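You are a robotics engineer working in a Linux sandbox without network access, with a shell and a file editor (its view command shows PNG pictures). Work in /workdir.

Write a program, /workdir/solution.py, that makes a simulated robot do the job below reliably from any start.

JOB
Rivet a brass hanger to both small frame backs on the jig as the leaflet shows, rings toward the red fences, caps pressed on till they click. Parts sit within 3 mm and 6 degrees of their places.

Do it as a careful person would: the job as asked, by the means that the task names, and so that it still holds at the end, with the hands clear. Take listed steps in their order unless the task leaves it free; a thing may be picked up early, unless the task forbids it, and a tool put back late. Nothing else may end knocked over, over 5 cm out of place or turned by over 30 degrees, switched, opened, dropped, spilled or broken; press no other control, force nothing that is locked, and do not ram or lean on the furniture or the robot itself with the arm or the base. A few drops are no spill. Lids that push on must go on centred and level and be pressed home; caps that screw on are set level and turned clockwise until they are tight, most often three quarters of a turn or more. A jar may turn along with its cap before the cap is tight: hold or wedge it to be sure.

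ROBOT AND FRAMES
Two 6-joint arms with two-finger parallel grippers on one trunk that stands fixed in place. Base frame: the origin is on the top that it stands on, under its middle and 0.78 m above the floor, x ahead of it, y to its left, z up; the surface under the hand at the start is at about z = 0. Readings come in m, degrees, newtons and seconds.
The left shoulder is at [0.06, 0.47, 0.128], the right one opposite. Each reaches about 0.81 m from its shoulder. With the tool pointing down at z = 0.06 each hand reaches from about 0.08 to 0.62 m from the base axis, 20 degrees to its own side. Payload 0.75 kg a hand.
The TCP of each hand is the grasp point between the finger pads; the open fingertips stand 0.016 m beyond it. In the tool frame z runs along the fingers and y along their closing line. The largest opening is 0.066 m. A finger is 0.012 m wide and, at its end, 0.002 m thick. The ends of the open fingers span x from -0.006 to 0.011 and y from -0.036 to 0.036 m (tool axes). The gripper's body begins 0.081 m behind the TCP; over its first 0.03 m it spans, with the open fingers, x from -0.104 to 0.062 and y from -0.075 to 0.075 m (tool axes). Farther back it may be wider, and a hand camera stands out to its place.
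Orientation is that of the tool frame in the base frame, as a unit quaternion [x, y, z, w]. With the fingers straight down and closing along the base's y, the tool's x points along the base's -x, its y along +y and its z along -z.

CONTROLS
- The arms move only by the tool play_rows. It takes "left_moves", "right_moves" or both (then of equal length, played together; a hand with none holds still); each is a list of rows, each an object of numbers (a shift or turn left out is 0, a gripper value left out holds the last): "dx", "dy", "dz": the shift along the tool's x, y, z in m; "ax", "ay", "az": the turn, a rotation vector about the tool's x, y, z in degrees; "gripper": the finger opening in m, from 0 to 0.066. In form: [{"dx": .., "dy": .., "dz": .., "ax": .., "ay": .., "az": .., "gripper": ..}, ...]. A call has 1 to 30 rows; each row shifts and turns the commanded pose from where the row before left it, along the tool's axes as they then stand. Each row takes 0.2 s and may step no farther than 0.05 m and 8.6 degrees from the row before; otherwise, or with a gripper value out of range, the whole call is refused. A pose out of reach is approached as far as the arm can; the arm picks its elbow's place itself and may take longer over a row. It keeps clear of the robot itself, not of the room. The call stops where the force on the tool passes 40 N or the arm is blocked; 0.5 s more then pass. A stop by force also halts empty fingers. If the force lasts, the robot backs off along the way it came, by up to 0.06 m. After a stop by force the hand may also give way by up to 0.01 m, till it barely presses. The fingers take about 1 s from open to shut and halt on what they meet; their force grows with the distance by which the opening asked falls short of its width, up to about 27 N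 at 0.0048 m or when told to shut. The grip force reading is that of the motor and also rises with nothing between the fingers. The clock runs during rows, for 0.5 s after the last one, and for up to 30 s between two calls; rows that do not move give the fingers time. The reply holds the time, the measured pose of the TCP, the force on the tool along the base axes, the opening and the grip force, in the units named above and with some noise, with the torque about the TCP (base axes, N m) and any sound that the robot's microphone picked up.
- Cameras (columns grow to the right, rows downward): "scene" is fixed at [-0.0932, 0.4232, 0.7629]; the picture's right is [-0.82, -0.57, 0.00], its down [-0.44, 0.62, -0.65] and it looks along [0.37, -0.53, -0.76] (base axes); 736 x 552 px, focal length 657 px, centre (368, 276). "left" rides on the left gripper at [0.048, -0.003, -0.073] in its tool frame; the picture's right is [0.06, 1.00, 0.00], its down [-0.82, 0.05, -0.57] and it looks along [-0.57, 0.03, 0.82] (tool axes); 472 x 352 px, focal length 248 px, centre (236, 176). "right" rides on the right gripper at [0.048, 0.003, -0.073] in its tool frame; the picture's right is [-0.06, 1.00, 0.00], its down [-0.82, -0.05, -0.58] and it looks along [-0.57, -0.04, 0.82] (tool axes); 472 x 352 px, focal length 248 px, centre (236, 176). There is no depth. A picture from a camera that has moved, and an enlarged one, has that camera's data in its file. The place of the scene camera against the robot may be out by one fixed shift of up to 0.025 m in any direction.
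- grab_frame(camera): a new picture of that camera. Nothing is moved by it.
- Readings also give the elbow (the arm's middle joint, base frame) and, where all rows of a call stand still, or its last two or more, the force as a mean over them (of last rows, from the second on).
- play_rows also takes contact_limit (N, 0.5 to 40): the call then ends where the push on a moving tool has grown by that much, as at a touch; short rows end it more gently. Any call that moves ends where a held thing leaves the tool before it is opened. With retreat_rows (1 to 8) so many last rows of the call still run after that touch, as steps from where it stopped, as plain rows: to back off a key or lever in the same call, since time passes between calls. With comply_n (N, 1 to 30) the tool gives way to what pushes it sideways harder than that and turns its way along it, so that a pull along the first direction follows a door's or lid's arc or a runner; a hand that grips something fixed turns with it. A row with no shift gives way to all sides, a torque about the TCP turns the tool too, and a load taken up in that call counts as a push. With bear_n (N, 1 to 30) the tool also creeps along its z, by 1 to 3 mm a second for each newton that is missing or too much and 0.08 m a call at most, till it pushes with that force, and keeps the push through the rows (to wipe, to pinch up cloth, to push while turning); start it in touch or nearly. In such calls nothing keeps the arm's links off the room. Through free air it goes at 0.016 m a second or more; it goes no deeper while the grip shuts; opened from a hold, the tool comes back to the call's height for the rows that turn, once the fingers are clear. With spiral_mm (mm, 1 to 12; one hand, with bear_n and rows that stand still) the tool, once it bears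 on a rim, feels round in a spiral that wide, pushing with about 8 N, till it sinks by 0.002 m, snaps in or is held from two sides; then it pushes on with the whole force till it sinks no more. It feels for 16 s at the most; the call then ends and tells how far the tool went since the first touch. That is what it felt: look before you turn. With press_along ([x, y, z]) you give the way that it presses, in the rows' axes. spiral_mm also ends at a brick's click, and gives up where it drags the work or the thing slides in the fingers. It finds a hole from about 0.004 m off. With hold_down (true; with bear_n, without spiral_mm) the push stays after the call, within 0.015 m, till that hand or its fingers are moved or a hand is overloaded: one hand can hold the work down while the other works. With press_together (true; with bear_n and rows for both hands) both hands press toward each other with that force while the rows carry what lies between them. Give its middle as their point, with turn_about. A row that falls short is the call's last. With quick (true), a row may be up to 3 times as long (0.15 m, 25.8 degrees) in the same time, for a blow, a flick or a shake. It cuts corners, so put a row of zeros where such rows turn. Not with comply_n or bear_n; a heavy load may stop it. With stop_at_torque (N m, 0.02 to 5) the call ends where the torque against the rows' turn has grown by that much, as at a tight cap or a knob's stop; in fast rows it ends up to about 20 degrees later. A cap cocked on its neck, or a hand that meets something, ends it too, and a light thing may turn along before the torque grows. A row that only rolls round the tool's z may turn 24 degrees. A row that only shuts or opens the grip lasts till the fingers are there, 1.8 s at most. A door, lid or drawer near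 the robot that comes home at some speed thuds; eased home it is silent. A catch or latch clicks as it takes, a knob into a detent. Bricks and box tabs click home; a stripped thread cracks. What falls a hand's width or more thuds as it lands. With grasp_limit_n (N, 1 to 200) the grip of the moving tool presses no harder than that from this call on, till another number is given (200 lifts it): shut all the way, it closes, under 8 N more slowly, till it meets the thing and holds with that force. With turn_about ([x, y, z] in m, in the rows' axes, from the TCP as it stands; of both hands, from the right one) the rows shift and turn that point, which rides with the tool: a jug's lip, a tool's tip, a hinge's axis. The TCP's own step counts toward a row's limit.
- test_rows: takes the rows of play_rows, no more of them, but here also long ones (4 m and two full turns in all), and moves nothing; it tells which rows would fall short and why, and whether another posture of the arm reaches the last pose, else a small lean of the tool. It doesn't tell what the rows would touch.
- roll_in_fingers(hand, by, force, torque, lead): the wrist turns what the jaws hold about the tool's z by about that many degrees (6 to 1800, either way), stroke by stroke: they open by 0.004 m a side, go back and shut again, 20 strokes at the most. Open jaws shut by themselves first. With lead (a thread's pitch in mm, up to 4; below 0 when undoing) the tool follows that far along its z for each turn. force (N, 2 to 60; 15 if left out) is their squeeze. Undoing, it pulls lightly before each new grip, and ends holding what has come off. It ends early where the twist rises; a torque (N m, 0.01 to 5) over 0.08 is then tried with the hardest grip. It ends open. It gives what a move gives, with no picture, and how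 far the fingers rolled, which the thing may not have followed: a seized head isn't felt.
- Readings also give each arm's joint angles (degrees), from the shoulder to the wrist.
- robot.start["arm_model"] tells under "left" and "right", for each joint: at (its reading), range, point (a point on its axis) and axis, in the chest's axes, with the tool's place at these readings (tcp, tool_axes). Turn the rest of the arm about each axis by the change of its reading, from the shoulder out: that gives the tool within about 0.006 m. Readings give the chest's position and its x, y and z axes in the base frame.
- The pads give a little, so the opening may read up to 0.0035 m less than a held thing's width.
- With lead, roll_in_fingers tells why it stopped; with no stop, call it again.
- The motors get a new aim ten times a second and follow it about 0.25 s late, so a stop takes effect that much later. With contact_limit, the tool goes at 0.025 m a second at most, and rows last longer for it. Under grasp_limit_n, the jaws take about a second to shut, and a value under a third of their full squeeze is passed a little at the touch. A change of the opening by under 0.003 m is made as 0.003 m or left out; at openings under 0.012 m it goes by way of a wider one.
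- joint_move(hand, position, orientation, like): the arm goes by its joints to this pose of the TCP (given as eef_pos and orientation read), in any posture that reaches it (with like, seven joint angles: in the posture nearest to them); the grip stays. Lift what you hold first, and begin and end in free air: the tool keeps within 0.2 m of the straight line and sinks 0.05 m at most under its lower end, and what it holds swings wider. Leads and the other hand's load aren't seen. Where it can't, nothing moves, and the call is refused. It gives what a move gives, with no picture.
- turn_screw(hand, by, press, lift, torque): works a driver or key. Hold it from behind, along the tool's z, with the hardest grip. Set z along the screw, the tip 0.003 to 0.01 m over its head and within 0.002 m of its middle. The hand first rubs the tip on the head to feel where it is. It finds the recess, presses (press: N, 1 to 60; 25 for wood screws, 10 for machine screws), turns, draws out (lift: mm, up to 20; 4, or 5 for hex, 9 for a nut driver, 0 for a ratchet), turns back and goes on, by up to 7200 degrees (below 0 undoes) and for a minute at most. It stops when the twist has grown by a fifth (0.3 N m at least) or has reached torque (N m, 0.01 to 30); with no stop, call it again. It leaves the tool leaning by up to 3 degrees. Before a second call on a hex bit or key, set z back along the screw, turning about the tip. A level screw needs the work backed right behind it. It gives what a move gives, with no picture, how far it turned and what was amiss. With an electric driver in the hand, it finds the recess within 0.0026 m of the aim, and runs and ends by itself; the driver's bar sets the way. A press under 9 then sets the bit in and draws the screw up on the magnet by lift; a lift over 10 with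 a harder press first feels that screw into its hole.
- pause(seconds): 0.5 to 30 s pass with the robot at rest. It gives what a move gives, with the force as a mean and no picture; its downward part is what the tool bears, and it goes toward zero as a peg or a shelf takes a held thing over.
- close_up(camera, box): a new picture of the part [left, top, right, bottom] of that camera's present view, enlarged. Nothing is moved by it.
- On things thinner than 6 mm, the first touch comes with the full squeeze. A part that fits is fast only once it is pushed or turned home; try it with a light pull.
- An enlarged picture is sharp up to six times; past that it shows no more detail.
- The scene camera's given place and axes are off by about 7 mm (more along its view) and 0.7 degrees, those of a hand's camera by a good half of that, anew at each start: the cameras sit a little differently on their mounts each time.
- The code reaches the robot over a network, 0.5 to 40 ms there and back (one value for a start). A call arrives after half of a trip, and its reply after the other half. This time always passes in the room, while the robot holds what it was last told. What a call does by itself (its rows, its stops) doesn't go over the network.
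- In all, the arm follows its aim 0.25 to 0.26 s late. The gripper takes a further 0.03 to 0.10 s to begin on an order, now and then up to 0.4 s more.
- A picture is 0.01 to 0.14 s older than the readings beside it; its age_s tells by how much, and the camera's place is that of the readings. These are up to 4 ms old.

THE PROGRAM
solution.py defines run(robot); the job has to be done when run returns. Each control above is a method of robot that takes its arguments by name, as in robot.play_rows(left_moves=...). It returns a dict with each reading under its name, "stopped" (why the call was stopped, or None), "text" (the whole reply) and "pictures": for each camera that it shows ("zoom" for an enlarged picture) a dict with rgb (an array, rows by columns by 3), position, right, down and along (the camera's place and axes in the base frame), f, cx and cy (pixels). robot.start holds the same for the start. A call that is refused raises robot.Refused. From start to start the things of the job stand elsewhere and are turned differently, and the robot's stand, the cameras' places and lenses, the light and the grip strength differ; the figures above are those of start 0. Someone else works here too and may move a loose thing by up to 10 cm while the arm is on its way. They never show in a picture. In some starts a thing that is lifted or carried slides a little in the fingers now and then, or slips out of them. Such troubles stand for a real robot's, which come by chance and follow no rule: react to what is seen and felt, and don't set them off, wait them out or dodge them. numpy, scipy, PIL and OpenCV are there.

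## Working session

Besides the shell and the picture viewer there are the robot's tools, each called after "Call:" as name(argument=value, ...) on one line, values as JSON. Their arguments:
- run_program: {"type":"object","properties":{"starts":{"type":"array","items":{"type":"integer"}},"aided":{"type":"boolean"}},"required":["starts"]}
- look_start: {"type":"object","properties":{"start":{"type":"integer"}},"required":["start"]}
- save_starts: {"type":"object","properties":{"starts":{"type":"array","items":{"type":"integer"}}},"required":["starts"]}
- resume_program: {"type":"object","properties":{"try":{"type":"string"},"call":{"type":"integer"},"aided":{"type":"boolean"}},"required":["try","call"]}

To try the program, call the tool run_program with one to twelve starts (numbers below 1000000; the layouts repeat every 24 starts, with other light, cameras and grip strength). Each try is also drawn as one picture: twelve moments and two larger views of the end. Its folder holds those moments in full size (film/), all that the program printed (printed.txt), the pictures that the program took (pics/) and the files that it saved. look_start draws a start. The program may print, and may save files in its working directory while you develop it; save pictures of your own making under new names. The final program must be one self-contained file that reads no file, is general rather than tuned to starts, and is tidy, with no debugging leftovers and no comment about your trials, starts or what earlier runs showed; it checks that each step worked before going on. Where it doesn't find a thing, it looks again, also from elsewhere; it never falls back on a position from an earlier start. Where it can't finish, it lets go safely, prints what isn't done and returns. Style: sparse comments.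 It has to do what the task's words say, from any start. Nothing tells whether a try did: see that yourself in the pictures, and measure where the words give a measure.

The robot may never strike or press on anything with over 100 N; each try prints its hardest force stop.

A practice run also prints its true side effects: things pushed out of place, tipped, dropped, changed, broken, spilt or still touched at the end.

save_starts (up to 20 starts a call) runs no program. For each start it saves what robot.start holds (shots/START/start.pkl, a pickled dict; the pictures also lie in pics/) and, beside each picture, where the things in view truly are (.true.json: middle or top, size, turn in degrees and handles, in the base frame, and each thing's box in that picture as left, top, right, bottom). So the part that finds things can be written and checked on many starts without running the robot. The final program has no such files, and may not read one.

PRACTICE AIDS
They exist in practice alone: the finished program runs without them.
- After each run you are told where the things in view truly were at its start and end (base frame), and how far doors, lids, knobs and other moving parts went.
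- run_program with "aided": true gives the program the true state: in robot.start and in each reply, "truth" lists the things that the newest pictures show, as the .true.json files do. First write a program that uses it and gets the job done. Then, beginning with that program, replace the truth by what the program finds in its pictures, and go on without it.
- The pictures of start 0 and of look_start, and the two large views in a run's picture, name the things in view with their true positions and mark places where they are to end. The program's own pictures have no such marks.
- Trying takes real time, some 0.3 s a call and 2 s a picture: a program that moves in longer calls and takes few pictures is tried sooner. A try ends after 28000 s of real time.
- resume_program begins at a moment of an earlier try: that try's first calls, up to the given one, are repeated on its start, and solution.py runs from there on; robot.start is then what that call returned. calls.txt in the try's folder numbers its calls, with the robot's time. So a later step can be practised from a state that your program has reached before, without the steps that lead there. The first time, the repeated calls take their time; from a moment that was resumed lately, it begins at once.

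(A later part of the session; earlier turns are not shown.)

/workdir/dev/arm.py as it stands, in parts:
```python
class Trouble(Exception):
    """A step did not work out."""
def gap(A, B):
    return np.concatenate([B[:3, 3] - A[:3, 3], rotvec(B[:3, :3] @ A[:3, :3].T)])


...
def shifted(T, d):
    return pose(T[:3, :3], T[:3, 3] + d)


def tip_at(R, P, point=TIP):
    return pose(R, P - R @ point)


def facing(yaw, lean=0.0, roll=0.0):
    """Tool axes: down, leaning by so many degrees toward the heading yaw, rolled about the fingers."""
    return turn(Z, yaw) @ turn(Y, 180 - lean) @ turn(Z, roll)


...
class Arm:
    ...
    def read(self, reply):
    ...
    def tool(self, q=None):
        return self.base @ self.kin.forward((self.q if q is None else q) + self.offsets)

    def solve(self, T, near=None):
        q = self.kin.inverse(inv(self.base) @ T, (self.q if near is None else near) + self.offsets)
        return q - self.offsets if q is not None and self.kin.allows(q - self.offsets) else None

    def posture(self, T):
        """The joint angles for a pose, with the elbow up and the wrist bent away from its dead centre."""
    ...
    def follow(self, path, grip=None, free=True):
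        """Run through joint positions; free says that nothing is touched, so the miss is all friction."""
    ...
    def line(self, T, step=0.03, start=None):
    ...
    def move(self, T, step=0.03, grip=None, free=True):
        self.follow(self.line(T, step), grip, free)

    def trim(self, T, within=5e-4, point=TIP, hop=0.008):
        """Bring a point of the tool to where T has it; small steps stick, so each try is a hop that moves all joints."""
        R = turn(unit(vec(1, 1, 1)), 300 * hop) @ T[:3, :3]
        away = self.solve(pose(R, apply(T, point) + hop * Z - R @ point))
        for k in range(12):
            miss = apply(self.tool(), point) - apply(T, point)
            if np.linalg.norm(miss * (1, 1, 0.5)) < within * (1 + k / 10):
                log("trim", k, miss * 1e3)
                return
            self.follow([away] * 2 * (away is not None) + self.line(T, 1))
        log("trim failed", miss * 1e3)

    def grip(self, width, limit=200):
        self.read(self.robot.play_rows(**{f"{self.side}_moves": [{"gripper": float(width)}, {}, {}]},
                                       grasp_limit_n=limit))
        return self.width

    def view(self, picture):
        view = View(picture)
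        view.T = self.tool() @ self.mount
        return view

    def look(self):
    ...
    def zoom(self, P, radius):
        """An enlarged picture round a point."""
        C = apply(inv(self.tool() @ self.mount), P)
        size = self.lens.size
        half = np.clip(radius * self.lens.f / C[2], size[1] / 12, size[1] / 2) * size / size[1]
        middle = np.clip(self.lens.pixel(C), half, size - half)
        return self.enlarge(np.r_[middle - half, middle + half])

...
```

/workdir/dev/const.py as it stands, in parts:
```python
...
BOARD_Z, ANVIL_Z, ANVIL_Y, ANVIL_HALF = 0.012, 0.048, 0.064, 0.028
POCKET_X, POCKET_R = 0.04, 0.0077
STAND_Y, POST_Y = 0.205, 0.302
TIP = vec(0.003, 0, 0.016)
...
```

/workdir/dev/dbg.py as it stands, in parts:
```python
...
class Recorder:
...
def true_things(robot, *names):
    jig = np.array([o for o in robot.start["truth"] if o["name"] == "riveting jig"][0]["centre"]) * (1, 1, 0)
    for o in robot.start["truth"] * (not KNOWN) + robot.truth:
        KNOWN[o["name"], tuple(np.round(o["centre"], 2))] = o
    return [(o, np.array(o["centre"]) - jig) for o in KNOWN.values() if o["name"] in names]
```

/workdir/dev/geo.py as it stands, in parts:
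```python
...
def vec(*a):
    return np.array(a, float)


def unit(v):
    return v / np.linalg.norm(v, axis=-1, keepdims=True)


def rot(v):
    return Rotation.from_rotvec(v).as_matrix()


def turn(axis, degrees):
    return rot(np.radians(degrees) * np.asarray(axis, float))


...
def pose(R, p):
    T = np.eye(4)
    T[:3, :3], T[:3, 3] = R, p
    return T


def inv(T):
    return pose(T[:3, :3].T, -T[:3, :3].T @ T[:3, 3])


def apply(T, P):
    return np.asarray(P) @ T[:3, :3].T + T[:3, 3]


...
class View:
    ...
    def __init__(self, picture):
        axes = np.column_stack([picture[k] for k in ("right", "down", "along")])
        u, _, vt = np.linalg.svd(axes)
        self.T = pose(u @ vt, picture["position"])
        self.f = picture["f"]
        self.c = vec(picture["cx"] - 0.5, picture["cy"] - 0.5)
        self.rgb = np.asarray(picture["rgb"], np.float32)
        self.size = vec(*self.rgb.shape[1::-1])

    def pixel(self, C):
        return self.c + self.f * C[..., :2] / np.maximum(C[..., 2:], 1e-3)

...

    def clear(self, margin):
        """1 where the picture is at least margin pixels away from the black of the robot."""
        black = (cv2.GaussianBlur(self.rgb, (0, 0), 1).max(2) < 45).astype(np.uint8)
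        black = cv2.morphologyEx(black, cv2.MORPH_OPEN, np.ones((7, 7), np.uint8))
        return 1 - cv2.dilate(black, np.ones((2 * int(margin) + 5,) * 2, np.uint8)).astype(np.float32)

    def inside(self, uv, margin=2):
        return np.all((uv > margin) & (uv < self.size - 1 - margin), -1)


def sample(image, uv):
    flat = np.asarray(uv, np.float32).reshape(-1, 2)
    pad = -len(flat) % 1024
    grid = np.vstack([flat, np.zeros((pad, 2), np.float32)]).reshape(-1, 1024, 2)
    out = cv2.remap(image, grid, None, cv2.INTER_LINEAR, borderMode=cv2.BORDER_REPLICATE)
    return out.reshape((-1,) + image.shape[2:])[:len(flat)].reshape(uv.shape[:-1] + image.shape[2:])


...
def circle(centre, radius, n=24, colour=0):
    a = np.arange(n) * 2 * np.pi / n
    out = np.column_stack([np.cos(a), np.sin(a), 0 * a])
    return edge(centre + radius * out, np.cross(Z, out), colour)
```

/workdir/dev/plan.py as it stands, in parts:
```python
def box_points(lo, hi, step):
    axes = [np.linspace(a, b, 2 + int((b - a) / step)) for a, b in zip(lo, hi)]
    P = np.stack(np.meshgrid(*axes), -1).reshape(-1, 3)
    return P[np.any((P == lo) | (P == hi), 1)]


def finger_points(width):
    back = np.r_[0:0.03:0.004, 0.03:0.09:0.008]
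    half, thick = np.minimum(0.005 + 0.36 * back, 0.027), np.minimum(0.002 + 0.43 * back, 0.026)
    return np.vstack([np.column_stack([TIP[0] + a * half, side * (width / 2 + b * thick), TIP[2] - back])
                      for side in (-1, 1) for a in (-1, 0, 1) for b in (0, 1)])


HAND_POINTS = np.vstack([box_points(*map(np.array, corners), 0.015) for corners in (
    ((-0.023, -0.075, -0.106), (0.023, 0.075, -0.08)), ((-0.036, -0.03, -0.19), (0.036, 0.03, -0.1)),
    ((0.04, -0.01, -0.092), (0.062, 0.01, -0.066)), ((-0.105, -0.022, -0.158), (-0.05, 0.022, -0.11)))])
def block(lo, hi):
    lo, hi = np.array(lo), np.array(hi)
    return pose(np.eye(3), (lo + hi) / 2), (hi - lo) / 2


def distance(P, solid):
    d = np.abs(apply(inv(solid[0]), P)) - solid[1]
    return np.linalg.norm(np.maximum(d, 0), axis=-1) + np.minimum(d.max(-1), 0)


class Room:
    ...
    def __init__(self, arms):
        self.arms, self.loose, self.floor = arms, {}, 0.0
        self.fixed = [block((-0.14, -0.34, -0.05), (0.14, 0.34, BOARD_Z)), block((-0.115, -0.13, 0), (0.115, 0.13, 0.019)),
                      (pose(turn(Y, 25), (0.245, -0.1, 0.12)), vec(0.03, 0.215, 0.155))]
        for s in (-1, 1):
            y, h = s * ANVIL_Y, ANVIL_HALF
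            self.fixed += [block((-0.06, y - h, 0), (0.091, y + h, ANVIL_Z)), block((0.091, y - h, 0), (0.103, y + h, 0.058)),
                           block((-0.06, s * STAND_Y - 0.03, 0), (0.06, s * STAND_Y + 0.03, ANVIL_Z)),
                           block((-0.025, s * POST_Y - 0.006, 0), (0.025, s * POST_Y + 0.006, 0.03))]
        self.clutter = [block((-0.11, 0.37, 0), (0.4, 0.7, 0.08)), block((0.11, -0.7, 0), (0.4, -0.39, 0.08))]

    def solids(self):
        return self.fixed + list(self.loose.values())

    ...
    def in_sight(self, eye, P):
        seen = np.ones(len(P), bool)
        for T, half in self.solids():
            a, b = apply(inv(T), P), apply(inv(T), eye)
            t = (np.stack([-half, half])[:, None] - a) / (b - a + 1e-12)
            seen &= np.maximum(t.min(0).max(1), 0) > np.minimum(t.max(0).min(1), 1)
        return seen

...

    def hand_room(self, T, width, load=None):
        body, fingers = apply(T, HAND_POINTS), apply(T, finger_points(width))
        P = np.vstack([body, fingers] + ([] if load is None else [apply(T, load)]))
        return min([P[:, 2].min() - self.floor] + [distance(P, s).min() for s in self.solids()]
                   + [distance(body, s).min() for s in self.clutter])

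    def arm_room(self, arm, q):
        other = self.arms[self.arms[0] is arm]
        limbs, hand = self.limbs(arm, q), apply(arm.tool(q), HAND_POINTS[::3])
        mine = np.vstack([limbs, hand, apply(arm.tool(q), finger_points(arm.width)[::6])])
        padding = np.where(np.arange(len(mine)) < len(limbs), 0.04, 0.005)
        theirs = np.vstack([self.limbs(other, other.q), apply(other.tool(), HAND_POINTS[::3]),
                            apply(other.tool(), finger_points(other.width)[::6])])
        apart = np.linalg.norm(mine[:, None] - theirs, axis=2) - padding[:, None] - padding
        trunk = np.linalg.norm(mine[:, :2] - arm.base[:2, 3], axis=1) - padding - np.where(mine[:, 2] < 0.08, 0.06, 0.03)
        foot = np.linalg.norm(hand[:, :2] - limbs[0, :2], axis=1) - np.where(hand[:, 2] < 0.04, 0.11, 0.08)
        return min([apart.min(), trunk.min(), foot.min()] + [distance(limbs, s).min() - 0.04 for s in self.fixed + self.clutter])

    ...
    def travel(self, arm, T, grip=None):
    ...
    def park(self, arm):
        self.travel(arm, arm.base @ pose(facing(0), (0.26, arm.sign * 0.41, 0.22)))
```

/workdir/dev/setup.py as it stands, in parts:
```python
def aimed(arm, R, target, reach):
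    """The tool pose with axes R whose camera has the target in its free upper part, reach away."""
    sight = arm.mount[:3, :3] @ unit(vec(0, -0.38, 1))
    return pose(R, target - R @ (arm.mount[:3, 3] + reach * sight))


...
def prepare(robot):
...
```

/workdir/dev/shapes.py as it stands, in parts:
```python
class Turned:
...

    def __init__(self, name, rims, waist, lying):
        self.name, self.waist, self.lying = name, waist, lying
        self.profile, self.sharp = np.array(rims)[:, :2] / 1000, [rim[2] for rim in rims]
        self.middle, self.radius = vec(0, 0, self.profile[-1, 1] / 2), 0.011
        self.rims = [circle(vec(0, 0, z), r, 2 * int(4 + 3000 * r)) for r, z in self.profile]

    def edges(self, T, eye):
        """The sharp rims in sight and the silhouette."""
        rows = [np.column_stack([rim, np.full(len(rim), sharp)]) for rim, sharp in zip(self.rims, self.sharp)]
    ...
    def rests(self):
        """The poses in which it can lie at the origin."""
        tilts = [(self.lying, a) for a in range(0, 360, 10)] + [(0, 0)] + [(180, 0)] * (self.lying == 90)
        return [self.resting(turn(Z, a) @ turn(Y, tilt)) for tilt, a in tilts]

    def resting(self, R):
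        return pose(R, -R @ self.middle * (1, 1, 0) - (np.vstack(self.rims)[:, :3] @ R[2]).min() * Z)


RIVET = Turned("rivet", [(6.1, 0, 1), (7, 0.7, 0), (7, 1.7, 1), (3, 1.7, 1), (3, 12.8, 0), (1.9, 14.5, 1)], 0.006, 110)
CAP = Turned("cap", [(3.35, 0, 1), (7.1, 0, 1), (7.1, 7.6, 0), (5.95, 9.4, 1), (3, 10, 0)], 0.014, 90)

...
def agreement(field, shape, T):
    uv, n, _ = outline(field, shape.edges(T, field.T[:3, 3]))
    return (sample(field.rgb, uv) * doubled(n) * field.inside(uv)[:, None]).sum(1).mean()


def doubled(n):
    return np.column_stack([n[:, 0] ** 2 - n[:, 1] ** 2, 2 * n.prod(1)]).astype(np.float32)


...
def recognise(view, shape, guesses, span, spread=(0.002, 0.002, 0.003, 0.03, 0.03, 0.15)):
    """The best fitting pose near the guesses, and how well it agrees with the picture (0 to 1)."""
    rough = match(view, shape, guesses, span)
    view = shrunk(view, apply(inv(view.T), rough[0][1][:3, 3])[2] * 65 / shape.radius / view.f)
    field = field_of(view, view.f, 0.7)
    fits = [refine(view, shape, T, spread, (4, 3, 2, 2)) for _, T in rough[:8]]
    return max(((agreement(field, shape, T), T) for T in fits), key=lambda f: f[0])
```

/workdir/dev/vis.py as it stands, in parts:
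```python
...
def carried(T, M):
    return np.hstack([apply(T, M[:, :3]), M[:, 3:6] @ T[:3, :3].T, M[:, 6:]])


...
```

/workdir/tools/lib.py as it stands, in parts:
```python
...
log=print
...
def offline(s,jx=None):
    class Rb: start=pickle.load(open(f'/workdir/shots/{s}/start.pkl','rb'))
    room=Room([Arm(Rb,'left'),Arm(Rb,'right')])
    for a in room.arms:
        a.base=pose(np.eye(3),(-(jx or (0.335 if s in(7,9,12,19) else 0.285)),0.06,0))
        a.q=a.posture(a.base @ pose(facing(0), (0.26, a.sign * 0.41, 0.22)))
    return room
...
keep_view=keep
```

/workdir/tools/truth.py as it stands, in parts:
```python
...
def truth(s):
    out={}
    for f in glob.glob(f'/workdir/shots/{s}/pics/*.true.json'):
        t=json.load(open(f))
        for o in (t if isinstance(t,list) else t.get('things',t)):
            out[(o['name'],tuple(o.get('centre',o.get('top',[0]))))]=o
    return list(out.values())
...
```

View /tmp/a.png

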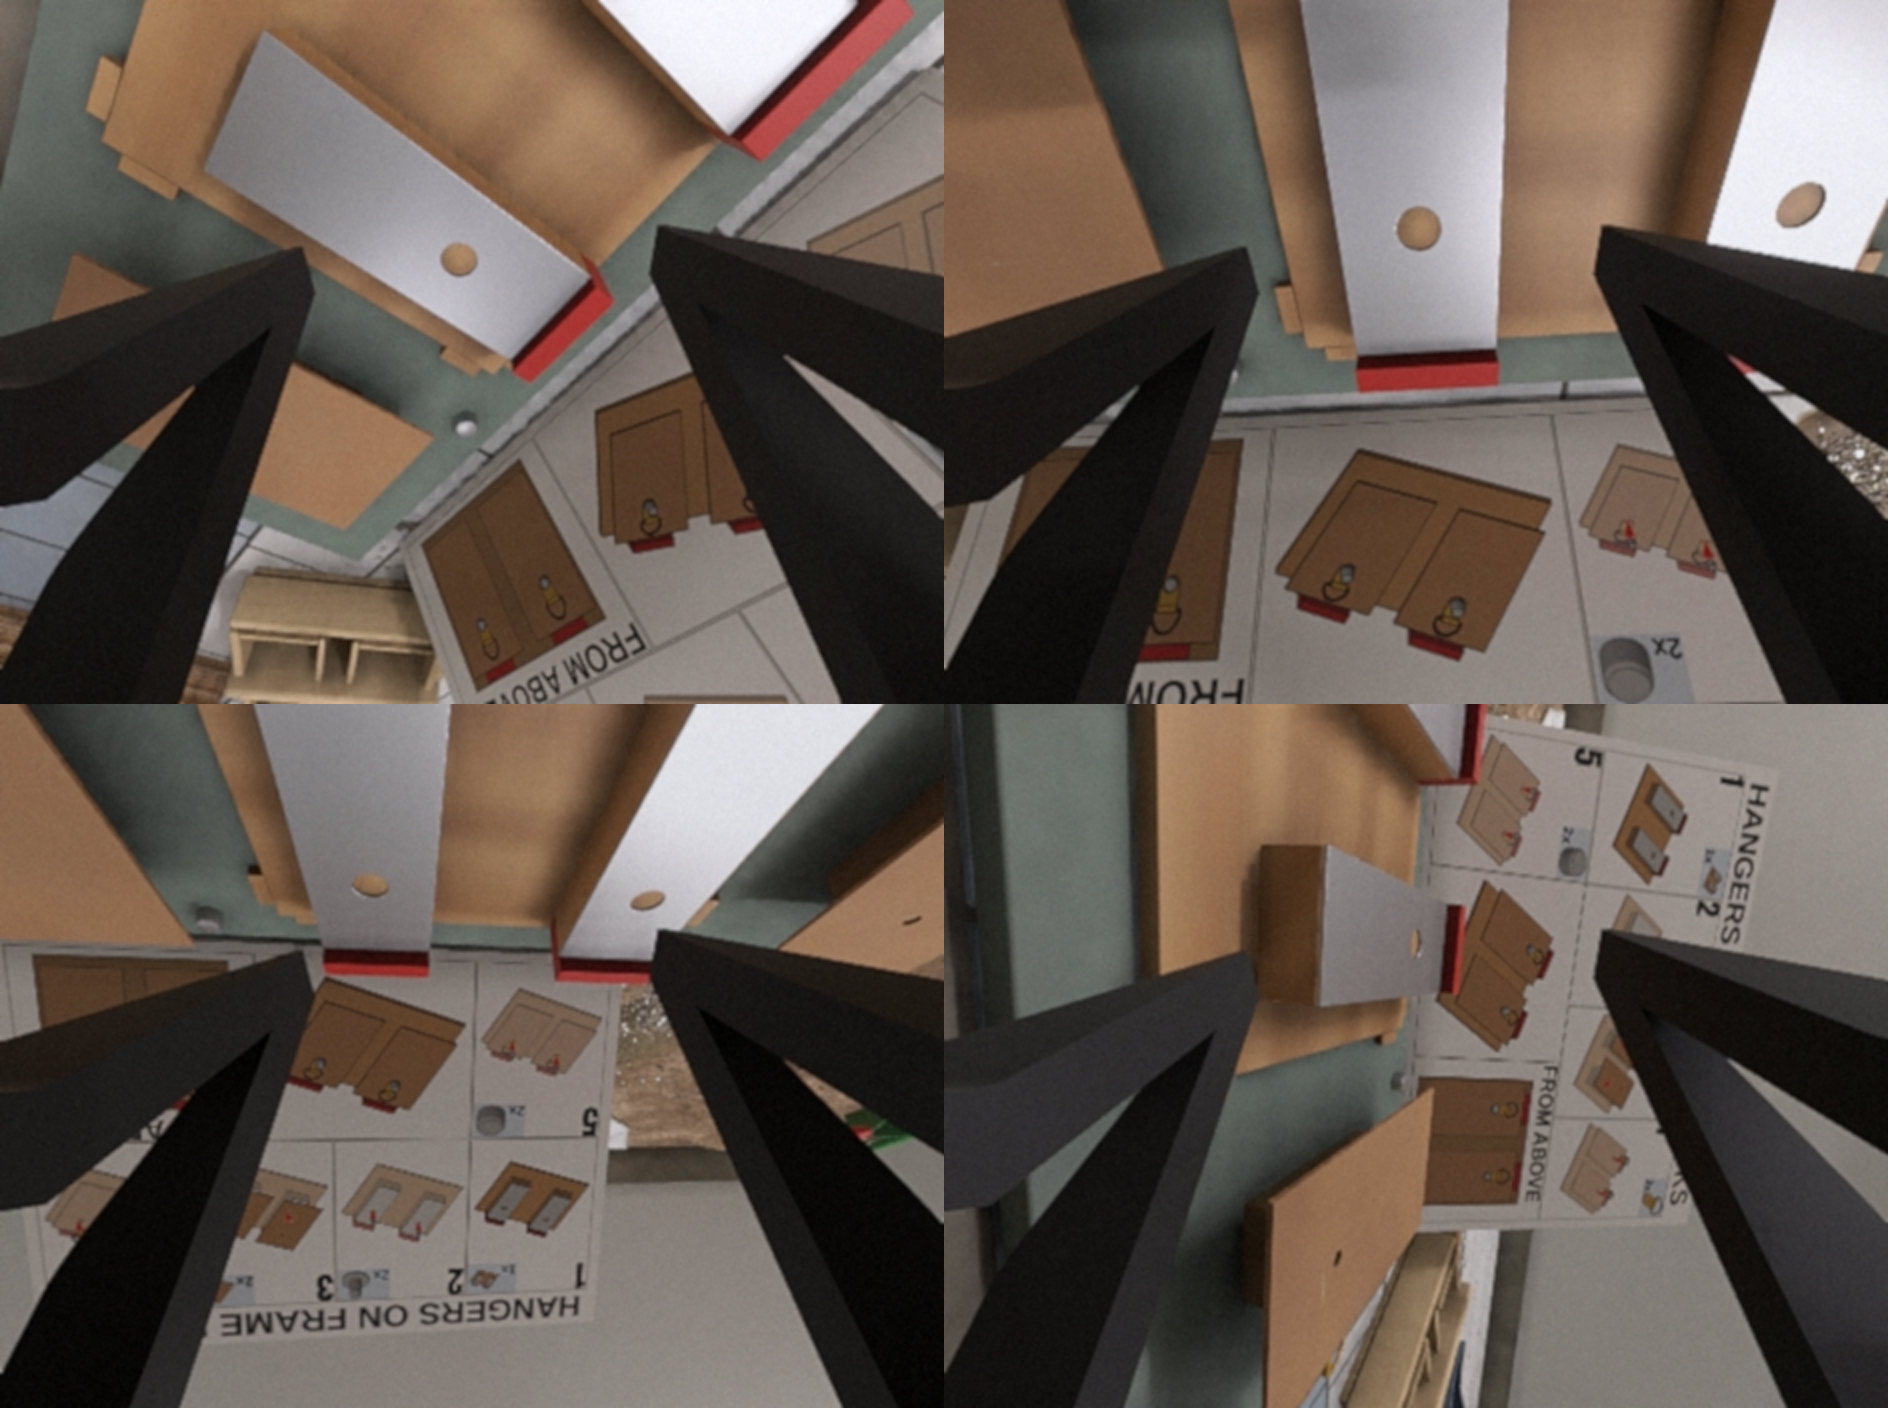

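```bash
cd /workdir; python3 - <<'E'
import re
s=open('dev/geo.py').read()
a=s.index('    def clear('); b=s.index('    def inside(')
s=s[:a]+'''    def clear(self, margin):
        """1 where the picture is at least margin pixels away from the fingers."""
        mask = np.ones(self.rgb.shape[:2], np.uint8)
        for finger in self.fingers:
            hull = cv2.convexHull(np.clip(self.pixel(finger), -2e4, 2e4).round().astype(np.int32))
            cv2.fillConvexPoly(mask, hull, 0)
        return cv2.erode(mask, np.ones((2 * int(margin) + 3,) * 2, np.uint8)).astype(np.float32)

'''+s[b:]
s=s.replace('''        self.size = vec(*self.rgb.shape[1::-1])
''','''        self.size, self.fingers = vec(*self.rgb.shape[1::-1]), []
''')
open('dev/geo.py','w').write(s)

s=open('dev/arm.py').read()
a=s.index('    def trim('); b=s.index('    def grip(')
s=s[:a]+'''    def poise(self, T, point, above, within):
        """Hover with a point of the tool right over where T has it; gives the joints as a function of that height.

        Small steps and reversals stick, so each try is a hop along a slope on which every joint keeps moving.
        """
        goal, P = self.line(T)[-1], apply(T, point)
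        ups = [self.solve(tip_at(turn(axis, 2) @ T[:3, :3], P + 0.008 * Z, point), goal)
               for axis in unit(box_points(-np.ones(3), np.ones(3), 1.1))]
        slope = max(((q - goal) / 0.008 for q in ups if q is not None), default=None,
                    key=lambda s: np.min(np.abs(s / self.band.clip(0.002))[:5]))
        if slope is None:
            raise Trouble(f"the {self.side} arm cannot reach")
        at = lambda height: goal + height * slope
        for k in range(12):
            self.follow([at(above + 0.007)] * 2 + [at(above)])
            miss = apply(self.tool(), point) - P - above * Z
            if np.linalg.norm(miss * (1, 1, 0.5)) < within * (1 + k / 10):
                break
        log("poise", k, miss * 1e3, "elbow", round(np.degrees(goal[2])))
        return at

'''+s[b:]
s=s.replace('''        view.T = self.tool() @ self.mount
''','''        view.T = self.tool() @ self.mount
        view.fingers = np.split(apply(inv(self.mount), finger_points(self.width)), 2)
''')
open('dev/arm.py','w').write(s)

s=open('dev/plan.py').read()
s=s.replace("back = np.r_[0:0.03:0.004, 0.03:0.09:0.008]","back = np.r_[0:0.06:0.003, 0.06:0.09:0.008]")
s=s.replace("for a in (-1, 0, 1) for b in (0, 1)])","for a in (-1, -0.5, 0, 0.5, 1) for b in (0, 1)])")
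s=s.replace("finger_points(arm.width)[::6]","finger_points(arm.width)[::17]").replace("finger_points(other.width)[::6]","finger_points(other.width)[::17]")
open('dev/plan.py','w').write(s)

s=open('dev/shapes.py').read()
s=s.replace('''    return (sample(field.rgb, uv) * doubled(n) * field.inside(uv)[:, None]).sum(1).mean()
''','''    seen = field.inside(uv) * sample(field.clear(1), uv)
    return (sample(field.rgb, uv) * doubled(n)).sum(1) @ seen / max(seen.sum(), 0.4 * len(seen))
''')
s=s.replace('''    def __init__(self, name, rims, waist, lying):
        self.name, self.waist, self.lying = name, waist, lying
''','''    def __init__(self, name, rims, waist, lying):
        self.name, self.lying = name, lying
''')
s=s.replace('''        self.rims = [circle''','''        self.waist = self.profile[waist:waist + 2]
        self.rims = [circle''')
s=s.replace("(1.9, 14.5, 1)], 0.006, 110)","(1.9, 14.5, 1)], 3, 110)").replace("(3, 10, 0)], 0.014, 90)","(3, 10, 0)], 1, 90)")
s=s.replace('''for r, z in self.profile]

''','''for r, z in self.profile]
        self.points = np.vstack(self.rims)[:, :3]

''',1)
s=s.replace("(np.vstack(self.rims)[:, :3] @ R[2]).min()","(self.points @ R[2]).min()")
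open('dev/shapes.py','w').write(s)
E
cat > dev/small.py <<'E'


class Ring:
    """A round edge, such as the rim of a pocket."""

    def __init__(self, radius):
        self.middle, self.radius, self.rim = np.zeros(3), 0.011, circle(np.zeros(3), radius, 60)

    def edges(self, T, eye):
        return carried(T, self.rim)


POCKET = Ring(POCKET_R)
LEVEL = (0.002, 0.002, 0.001, 1e-5, 1e-5, 1e-5)


def tilt(T):
    return np.degrees(np.arccos(np.clip(T[2, 2], -1, 1)))


def strain(room, arm, T, width, margin):
    """How awkward a pose is for precise work, 0 at best; None where it will not do."""
    free = room.hand_room(T, width, floor=False)
    q = arm.posture(T) if free > margin else None
    if q is None or q[2] < 0.6 or arm.solve(shifted(T, 0.035 * Z), q) is None or room.arm_room(arm, q) < 0.005:
        return None
    intrusion = -min(distance(apply(T, finger_points(width)), s).min() for s in room.clutter)
    return (max(0, 1 - free / 0.008) ** 2 * 3 + max(0, 1 - q[2]) * 2 + max(0, 0.6 - q[4]) * 2
            + 0.05 * abs(q[5]) + 15 * max(0, intrusion))


def pinch(shape, T, R):
    """The tool pose with axes R whose fingertips best cover the waist of a part at T, and how well (0 to 1)."""
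    (radius, s0), (_, s1) = shape.waist
    P, lying = apply(T, shape.points), abs(T[2, 2]) < 0.7
    waist = apply(T, np.outer(np.linspace(s0, s1, 12), Z))
    wider = P[np.hypot(*shape.points[:, :2].T) > radius + 0.001]
    lowest = P[:, 2].min() + (0.0025 if not lying else 0.0015 if radius > 0.005 else 0) + 0.005 * abs(R[2, 0])
    ahead, heights = np.meshgrid(np.arange(-0.008, 0.0081, 0.0005), lowest + np.arange(0, 0.006, 0.0005))
    tips = waist.mean(0) * (1, 1, 0) + np.outer(ahead, np.cross(R[:, 1], Z)) + np.outer(heights, Z)

    def depth(points):
        x, _, z = np.moveaxis((points - tips[:, None]) @ R, -1, 0)
        return np.minimum(-z, 0.005 - 0.36 * z - np.abs(x))

    cover = np.sqrt(np.clip(depth(waist) / 0.006, 0, 1)).mean(1)
    if len(wider):
        cover *= depth(wider).max(1) < (-0.0012 if lying else -0.002)
    return tip_at(R, tips[cover.argmax()]), cover.max()


def opening(shape):
    return 2 * shape.waist[0, 0] + 0.011


def heading(v):
    return np.degrees(np.arctan2(v[1], v[0]))


def grasps(room, arm, shape, T):
    """Ways to take a part, best first; one that is not upright is taken so that the wrist can right it."""
    lying, options = abs(T[2, 2]) < 0.7, []
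    for yaw in heading(T[:3, 2]) + vec(0, 180) if lying else range(0, 360, 15):
        for lean in range(-45, 46, 5):
            R = facing(yaw, lean)
            G, cover = pinch(shape, T, R)
            if cover < 0.2 or not lying and lean % 10 and abs(lean) < 45:
                continue
            eye = (shifted(G, 0.01 * Z) @ arm.mount)[:3, 3]
            cost = strain(room, arm, G, opening(shape), 0.0015)
            if cost is not None and room.in_sight(eye, apply(T, shape.middle)[None])[0]:
                slant = np.degrees(np.arccos(np.clip(-R[:, 2] @ T[:3, 2], -1, 1)))
                options.append((cost + slant / 30 + max(0, 0.5 - cover) * 4, yaw, lean))
    return sorted(options)


def watch(arm, shape, T, span, spread=(0.002, 0.002, 0.003, 0.03, 0.03, 0.15)):
    view = arm.zoom(apply(T, shape.middle), 1.1 * shape.radius + span)
    score, T = recognise(view, shape, [T], span, spread)
    keep_view("watch", view, (getattr(shape, "name", "pocket"), T, score))
    return score, T


def in_hand(arm, shape, H):
    """The pose of the held part in the tool's frame, as it is seen now."""
    score, T = watch(arm, shape, arm.tool() @ H, 0.003, (0.002, 0.002, 0.002, 0.1, 0.1, 0.1))
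    seen = inv(arm.tool()) @ T
    log("in hand", round(score, 2), "width", arm.width, gap(H, seen)[:3] * 1e3, np.degrees(gap(H, seen)[3:]))
    if score < 0.15 or arm.width < 2 * shape.waist[0, 0] - 0.003:
        raise Trouble(f"the {shape.name} is not in the hand")
    return seen


def pick(room, arm, shape, T, yaw, lean):
    """Take a small part; gives its pose in the tool's frame."""
    R = facing(yaw, lean)
    room.travel(arm, shifted(pinch(shape, T, R)[0], 0.022 * Z), grip=opening(shape))
    score, seen = watch(arm, shape, T, 0.006)
    log("pick", arm.side, shape.name, round(tilt(T)), round(yaw), lean, "seen", round(score, 2), gap(T, seen)[:3] * 1e3)
    if abs(T[2, 2]) < 0.7:
        R = turn(Z, heading(seen[:3, 2]) - heading(T[:3, 2])) @ R
    at = arm.poise(pinch(shape, seen, R)[0], TIP, 0.004, 8e-4)
    arm.follow([at(0.002), at(0)], free=False)
    score, T = watch(arm, shape, seen, 0.003)
    log("at", round(score, 2), gap(seen, T)[:3] * 1e3, "hand", gap(arm.tool(at(0)), arm.tool())[:3] * 1e3)
    arm.grip(0, 15)
    H = inv(arm.tool()) @ T
    H[1, 3] -= apply(H, shape.waist[:, 1].mean() * Z)[1]
    arm.load = apply(H, shape.points[::7])
    arm.move(shifted(arm.tool(), 0.025 * Z), 0.01)
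    return in_hand(arm, shape, H)


def release(arm, width):
    arm.grip(width)
    arm.load = None
    arm.move(shifted(arm.tool(), 0.022 * Z), 0.008)


def upright_hold(room, arm, shape, H, P):
    """The tool axes that stand a held part upright at P with the least strain."""
    level = rot(np.cross(H[:3, 2], Z) * np.radians(tilt(H)) / max(1e-9, np.hypot(*H[:2, 2])))
    options = [(strain(room, arm, tip_at(R, P, H[:3, 3]), opening(shape), 0.0003), R)
               for R in (turn(Z, yaw) @ level for yaw in range(0, 360, 15))]
    return min((o for o in options if o[0] is not None), key=lambda o: o[0], default=(None, None))[1]


def set_aright(room, arm, shape, H, spots):
    """Put a held part down as nearly upright as the wrist allows; gives the pose in which it should come to rest."""
    options, width = [], opening(shape)
    for P in spots:
        for yaw in range(0, 360, 15):
            for lean in range(-50, 51, 10):
                R = facing(yaw, lean)
                T = pose(R, np.zeros(3)) @ H
                angle = tilt(T)
                if angle > 32 and not (shape is CAP and abs(angle - 90) < 22):
                    continue
                low = min(apply(T, shape.points)[:, 2].min(), (finger_points(width) @ R[2]).min())
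                G = pose(R, P + (0.0008 - low) * Z - apply(T, shape.middle) * (1, 1, 0))
                cost = strain(room, arm, G, width, 0.0003)
                if cost is not None and angle > 32:
                    again = shape.resting(turn(Z, heading(T[:3, 2])) @ turn(Y, 90))
                    back = facing(yaw, 40 * np.sign(-facing(yaw, 90)[:, 2] @ T[:3, 2]))
                    more = strain(room, arm, pinch(shape, shifted(again, P), back)[0], width, 0.0003)
                    cost += 8 + (5 if more is None else more)
                if cost is not None:
                    options.append((cost + abs(angle - 90 * (angle > 32)) / 15, G, P, angle))
    if not options:
        raise Trouble(f"no way to turn the {shape.name} over")
    _, G, P, angle = min(options, key=lambda o: o[0])
    room.travel(arm, shifted(G, 0.015 * Z))
    at = arm.poise(G, TIP, 0.003, 0.001)
    arm.follow([at(0.001), at(0)], free=False)
    T = arm.tool() @ H
    log("aright", round(angle), P, gap(G, arm.tool())[:3] * 1e3)
    release(arm, width)
    rest = shape.resting(np.eye(3) if angle < 45 else turn(Z, heading(T[:3, 2])) @ turn(Y, 90))
    return shifted(rest, apply(T, shape.middle) * (1, 1, 0) + P[2] * Z)


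def sight_target(room, arm, R, H, shape, T):
    """Hover with the held part to one side of its target; gives the target's pose as seen."""
    aside = unit((R @ X) * (1, 1, 0))
    room.travel(arm, tip_at(R, T[:3, 3] + 0.018 * Z - 0.013 * aside, H[:3, 3]))
    score, seen = watch(arm, shape, T, 0.004, LEVEL if shape is POCKET else (0.002, 0.002, 0.001, 0.05, 0.05, 1e-5))
    log("target", round(score, 2), gap(T, seen)[:3] * 1e3)
    if score < 0.25:
        raise Trouble("the target is not to be seen")
    return seen


def seat_rivet(room, arm, H, y):
    rim = pose(np.eye(3), (POCKET_X, y, ANVIL_Z))
    R = upright_hold(room, arm, RIVET, H, rim[:3, 3])
    if R is None:
        raise Trouble("the pocket is out of reach")
    rim = sight_target(room, arm, R, H, POCKET, rim)
    H = in_hand(arm, RIVET, H)
    arm.move(tip_at(R, rim[:3, 3] + 0.009 * Z, H[:3, 3]), 0.01)
    for _ in range(4):
        at = arm.poise(tip_at(R, rim[:3, 3], H[:3, 3]), H[:3, 3], 0.002, 5e-4)
        arm.follow([at(0), at(-0.002), at(-0.003)], free=False)
        off = apply(arm.tool(), H[:3, 3]) - rim[:3, 3]
        log("down", off * 1e3, arm.force)
        if np.hypot(*off[:2]) < 0.001 and off[2] < -0.0005:
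            break
    release(arm, opening(RIVET))
    score, T = watch(arm, RIVET, shifted(rim, -0.002 * Z), 0.003, (0.002, 0.002, 0.001, 0.15, 0.15, 1e-5))
    log("after", round(score, 2), (T[:3, 3] - rim[:3, 3]) * 1e3, round(tilt(T), 1))
    return T
E
python3 - <<'E'
s=open('/workdir/dev/plan.py').read()
a=s.index('    def hand_room('); b=s.index('    def arm_room(')
s=s[:a]+'''    def hand_room(self, T, width, load=None, floor=True):
        """The hand's distance from things; without floor, from none that lie below the fingertips."""
        body, fingers = apply(T, HAND_POINTS), apply(T, finger_points(width))
        P = np.vstack([body, fingers] + ([] if load is None else [apply(T, load)]))
        low = -1 if floor else fingers[:, 2].min() + 0.001
        rooms = [distance(P if s[0][2, 3] + s[1][2] > low else body, s).min() for s in self.solids()]
        return min(rooms + [(P if floor else body)[:, 2].min()] + [distance(body, s).min() for s in self.clutter])

'''+s[b:]
s=s.replace("self.arms, self.loose, self.floor = arms, {}, 0.0","self.arms, self.loose = arms, {}")
open('/workdir/dev/plan.py','w').write(s)
E
cat > dev/x4.py <<'E'


def run(robot):
    robot = Recorder(robot)
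    room = prepare(robot)
    for s in (-1, 1):
        room.loose[s] = block((-0.09, s * STAND_Y - 0.05, 0.04), (0.09, s * STAND_Y + 0.05, 0.051))
        room.loose["h", s] = block((-0.026, s * POST_Y - 0.016, 0.012), (0.026, s * POST_Y + 0.016, 0.03))
    for arm in room.arms:
        s = arm.sign
        try:
            for o, P in true_things(robot, "press rivet")[:2]:
                if s * P[1] < 0:
                    continue
                room.travel(arm, aimed(arm, facing(-s * 40), P, 0.2))
                A = P * (1, 1, 0) + (0.012 if P[2] > 0.012 else 0) * Z
                score, T = recognise(arm.zoom(P, 0.02), RIVET, [shifted(r, A) for r in RIVET.rests()], 0.01)
                for _ in range(4):
                    t = time.time()
                    _, yaw, lean = grasps(room, arm, RIVET, T)[0]
                    log("plan", time.time() - t)
                    H = pick(room, arm, RIVET, T, yaw, lean)
                    if tilt(T) < 20:
                        seat_rivet(room, arm, H, s * ANVIL_Y)
                        break
                    T = set_aright(room, arm, RIVET, H, [vec(0, s * STAND_Y, 0.051), vec(-0.02, s * ANVIL_Y, ANVIL_Z)])
                    score, T = recognise(arm.zoom(T[:3, 3], 0.025), RIVET, [shifted(r, T[:3, 3]) for r in RIVET.rests()], 0.012)
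                    log("rest", score, tilt(T))
            room.park(arm)
        except Exception:
            log(traceback.format_exc())
E
tools/mk.sh shapes.py search.py small.py x4.py
cat > /tmp/t9.py <<'E'
import os; os.environ['MODS']='geo const arm vis plan setup shapes small'
exec(open('/workdir/tools/lib.py').read())
import time
sys.path.insert(0,'/workdir/tools'); from truth import truth
for st in range(24):
    room=offline(st)
    for s in (-1, 1):
        room.loose[s] = block((-0.09, s * STAND_Y - 0.05, 0.04), (0.09, s * STAND_Y + 0.05, 0.051))
        room.loose["h", s] = block((-0.026, s * POST_Y - 0.016, 0.012), (0.026, s * POST_Y + 0.016, 0.03))
    TT=truth(st); j=np.array([o['centre'] for o in TT if o['name']=='riveting jig'][0])*(1,1,0)
    for o in TT:
        if o['name']=='press rivet':
            P=np.array(o['centre'])-j; arm=room.arms[int(P[1]<0)]
            for yaw in ([0] if not o['tilt'] else [o['yaw']+90,o['yaw']-90]):
                T=shifted(RIVET.resting(turn(Z,yaw)@turn(Y,o['tilt'])),P*(1,1,0)+(0.012 if P[2]>0.012 else 0)*Z)
                t=time.time(); g=grasps(room,arm,RIVET,T)
                print(st,P*1e3,o['tilt'],o['yaw'],len(g),np.array(g[:1]),pinch(RIVET,T,facing(*g[0][1:]))[1].round(2) if g else '',round(time.time()-t,1))
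E
python3 /tmp/t9.py
```

```text
0 [-168.  237.    5.] 110 89.0 18 [[  2.91 179.   -40.  ]] 0.36 0.2
0 [-168.  237.    5.] 110 89.0 10 [[  3.7  -1.  -30. ]] 0.35 0.1
0 [-101. -368.    5.] 110 1.0 6 [[  3.69  91.   -30.  ]] 0.35 0.2
0 [-101. -368.    5.] 110 1.0 0 []  0.2
1 [ 54. 373.   7.] 0 -129.0 106 [[ 0.48 90.    0.  ]] 0.6 1.4
1 [-123. -255.   19.] 0 125.0 121 [[ 0.02 30.    0.  ]] 0.6 1.6
2 [ 24. 143.  19.] 0 169.0 8 [[  1.22 270.   -30.  ]] 0.56 0.8
2 [-112. -172.   19.] 0 -21.0 65 [[ 0.4  0.  10. ]] 0.57 1.1
3 [-109.  278.   19.] 0 78.0 137 [[  0. 300.   0.]] 0.6 1.5
3 [ -77. -358.    7.] 0 -84.0 82 [[ 0.08 75.    0.  ]] 0.6 1.7
4 [-136.  305.   19.] 0 -111.0 184 [[  0.01 285.     0.  ]] 0.6 1.8
4 [ -12. -401.    7.] 0 -125.0 189 [[0. 0. 0.]] 0.6 2.0
5 [-85. 265.  19.] 0 -170.0 6 [[  1.91 270.    30.  ]] 0.56 0.8
5 [-150. -103.    7.] 0 107.0 9 [[1.27 0.   0.  ]] 0.6 0.9
6 [ -2. 360.   5.] 110 92.0 8 [[   5.67 -178.    -20.  ]] 0.33 0.1
6 [ -2. 360.   5.] 110 92.0 4 [[  5.23   2.   -15.  ]] 0.27 0.1
7 [-138.   81.   19.] 0 74.0 191 [[  0. 285.   0.]] 0.6 2.2
7 [-134.  -39.   19.] 0 -51.0 214 [[ 0.04 30.    0.  ]] 0.6 2.1
8 [-136.  264.   19.] 0 95.0 194 [[  0. 285.   0.]] 0.6 1.9
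8 [-134.   -8.   19.] 0 25.0 191 [[ 0.04 30.    0.  ]] 0.6 1.9
9 [ 37. 366.   5.] 110 63.0 0 []  0.1
9 [ 37. 366.   5.] 110 63.0 4 [[  5.32 -27.   -20.  ]] 0.33 0.1
9 [ -52. -372.    7.] 0 12.0 205 [[ 0. 15.  0.]] 0.6 2.1
10 [ 58. 300.  19.] 0 -6.0 126 [[  0.01 315.     0.  ]] 0.6 1.6
10 [-139.  -31.   19.] 0 131.0 191 [[ 0. 75.  0.]] 0.6 2.4
11 [-131.  377.    5.] 110 0.0 4 [[  4.33 270.    15.  ]] 0.27 0.1
11 [-131.  377.    5.] 110 0.0 18 [[  2.98 -90.   -35.  ]] 0.39 0.2
11 [ -99. -209.   19.] 0 96.0 14 [[  1.45 180.   -40.  ]] 0.56 1.0
12 [-134.  354.    7.] 0 159.0 35 [[  0.25 270.     0.  ]] 0.6 1.2
12 [ -91. -351.    7.] 0 113.0 16 [[ 0.85 90.    0.  ]] 0.6 1.1
13 [-24. 378.   7.] 0 -113.0 102 [[ 0.53 90.    0.  ]] 0.6 1.7
13 [ -72. -334.   19.] 0 61.0 144 [[ 0. 30.  0.]] 0.6 2.5
14 [-60. 276.  19.] 0 89.0 21 [[  0.37 270.    10.  ]] 0.57 1.2
14 [-118. -184.   19.] 0 -32.0 101 [[0.06 0.   0.  ]] 0.6 1.7
15 [-115.  279.   19.] 0 -143.0 166 [[  0.01 300.     0.  ]] 0.6 2.2
15 [ -29. -141.   19.] 0 -166.0 8 [[  1.01  90.   -20.  ]] 0.56 1.1
16 [-105.  148.   19.] 0 -2.0 63 [[ 0.85 30.    0.  ]] 0.6 1.6
16 [ -95. -390.    7.] 0 8.0 62 [[  0.34  15.   -10.  ]] 0.57 2.4
17 [-167.  120.    5.] 110 4.0 7 [[  3.81  94.   -45.  ]] 0.32 0.2
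17 [-167.  120.    5.] 110 4.0 6 [[  3.39 -86.   -30.  ]] 0.35 0.2
17 [-112. -271.   19.] 0 -54.0 102 [[ 0.01 45.    0.  ]] 0.6 1.9
18 [-120.  261.   19.] 0 94.0 151 [[  0.02 315.     0.  ]] 0.6 2.0
19 [-118.  287.   19.] 0 -108.0 176 [[  0. 300.   0.]] 0.6 2.3
19 [ -16. -377.    7.] 0 124.0 207 [[0.01 0.   0.  ]] 0.6 2.5
20 [-126.  296.   19.] 0 38.0 180 [[  0.01 300.     0.  ]] 0.6 2.2
20 [  34. -357.    7.] 0 61.0 114 [[ 0.07 90.    0.  ]] 0.6 1.7
21 [ 51. 265.  19.] 0 -137.0 1 [[  1.61 270.    30.  ]] 0.56 1.0
21 [ -65. -326.   19.] 0 61.0 162 [[ 0. 30.  0.]] 0.6 2.5
22 [ 52. 312.  19.] 0 94.0 134 [[  0.02 345.     0.  ]] 0.6 2.0
22 [  20. -402.    7.] 0 70.0 177 [[0. 0. 0.]] 0.6 2.4
23 [-134.  218.   19.] 0 -140.0 179 [[  0. 285.   0.]] 0.6 2.4
23 [-161. -153.    5.] 110 -89.0 9 [[  4.99   1.   -20.  ]] 0.33 0.1
23 [-161. -153.    5.] 110 -89.0 18 [[   2.91 -179.    -40.  ]] 0.36 0.2
```

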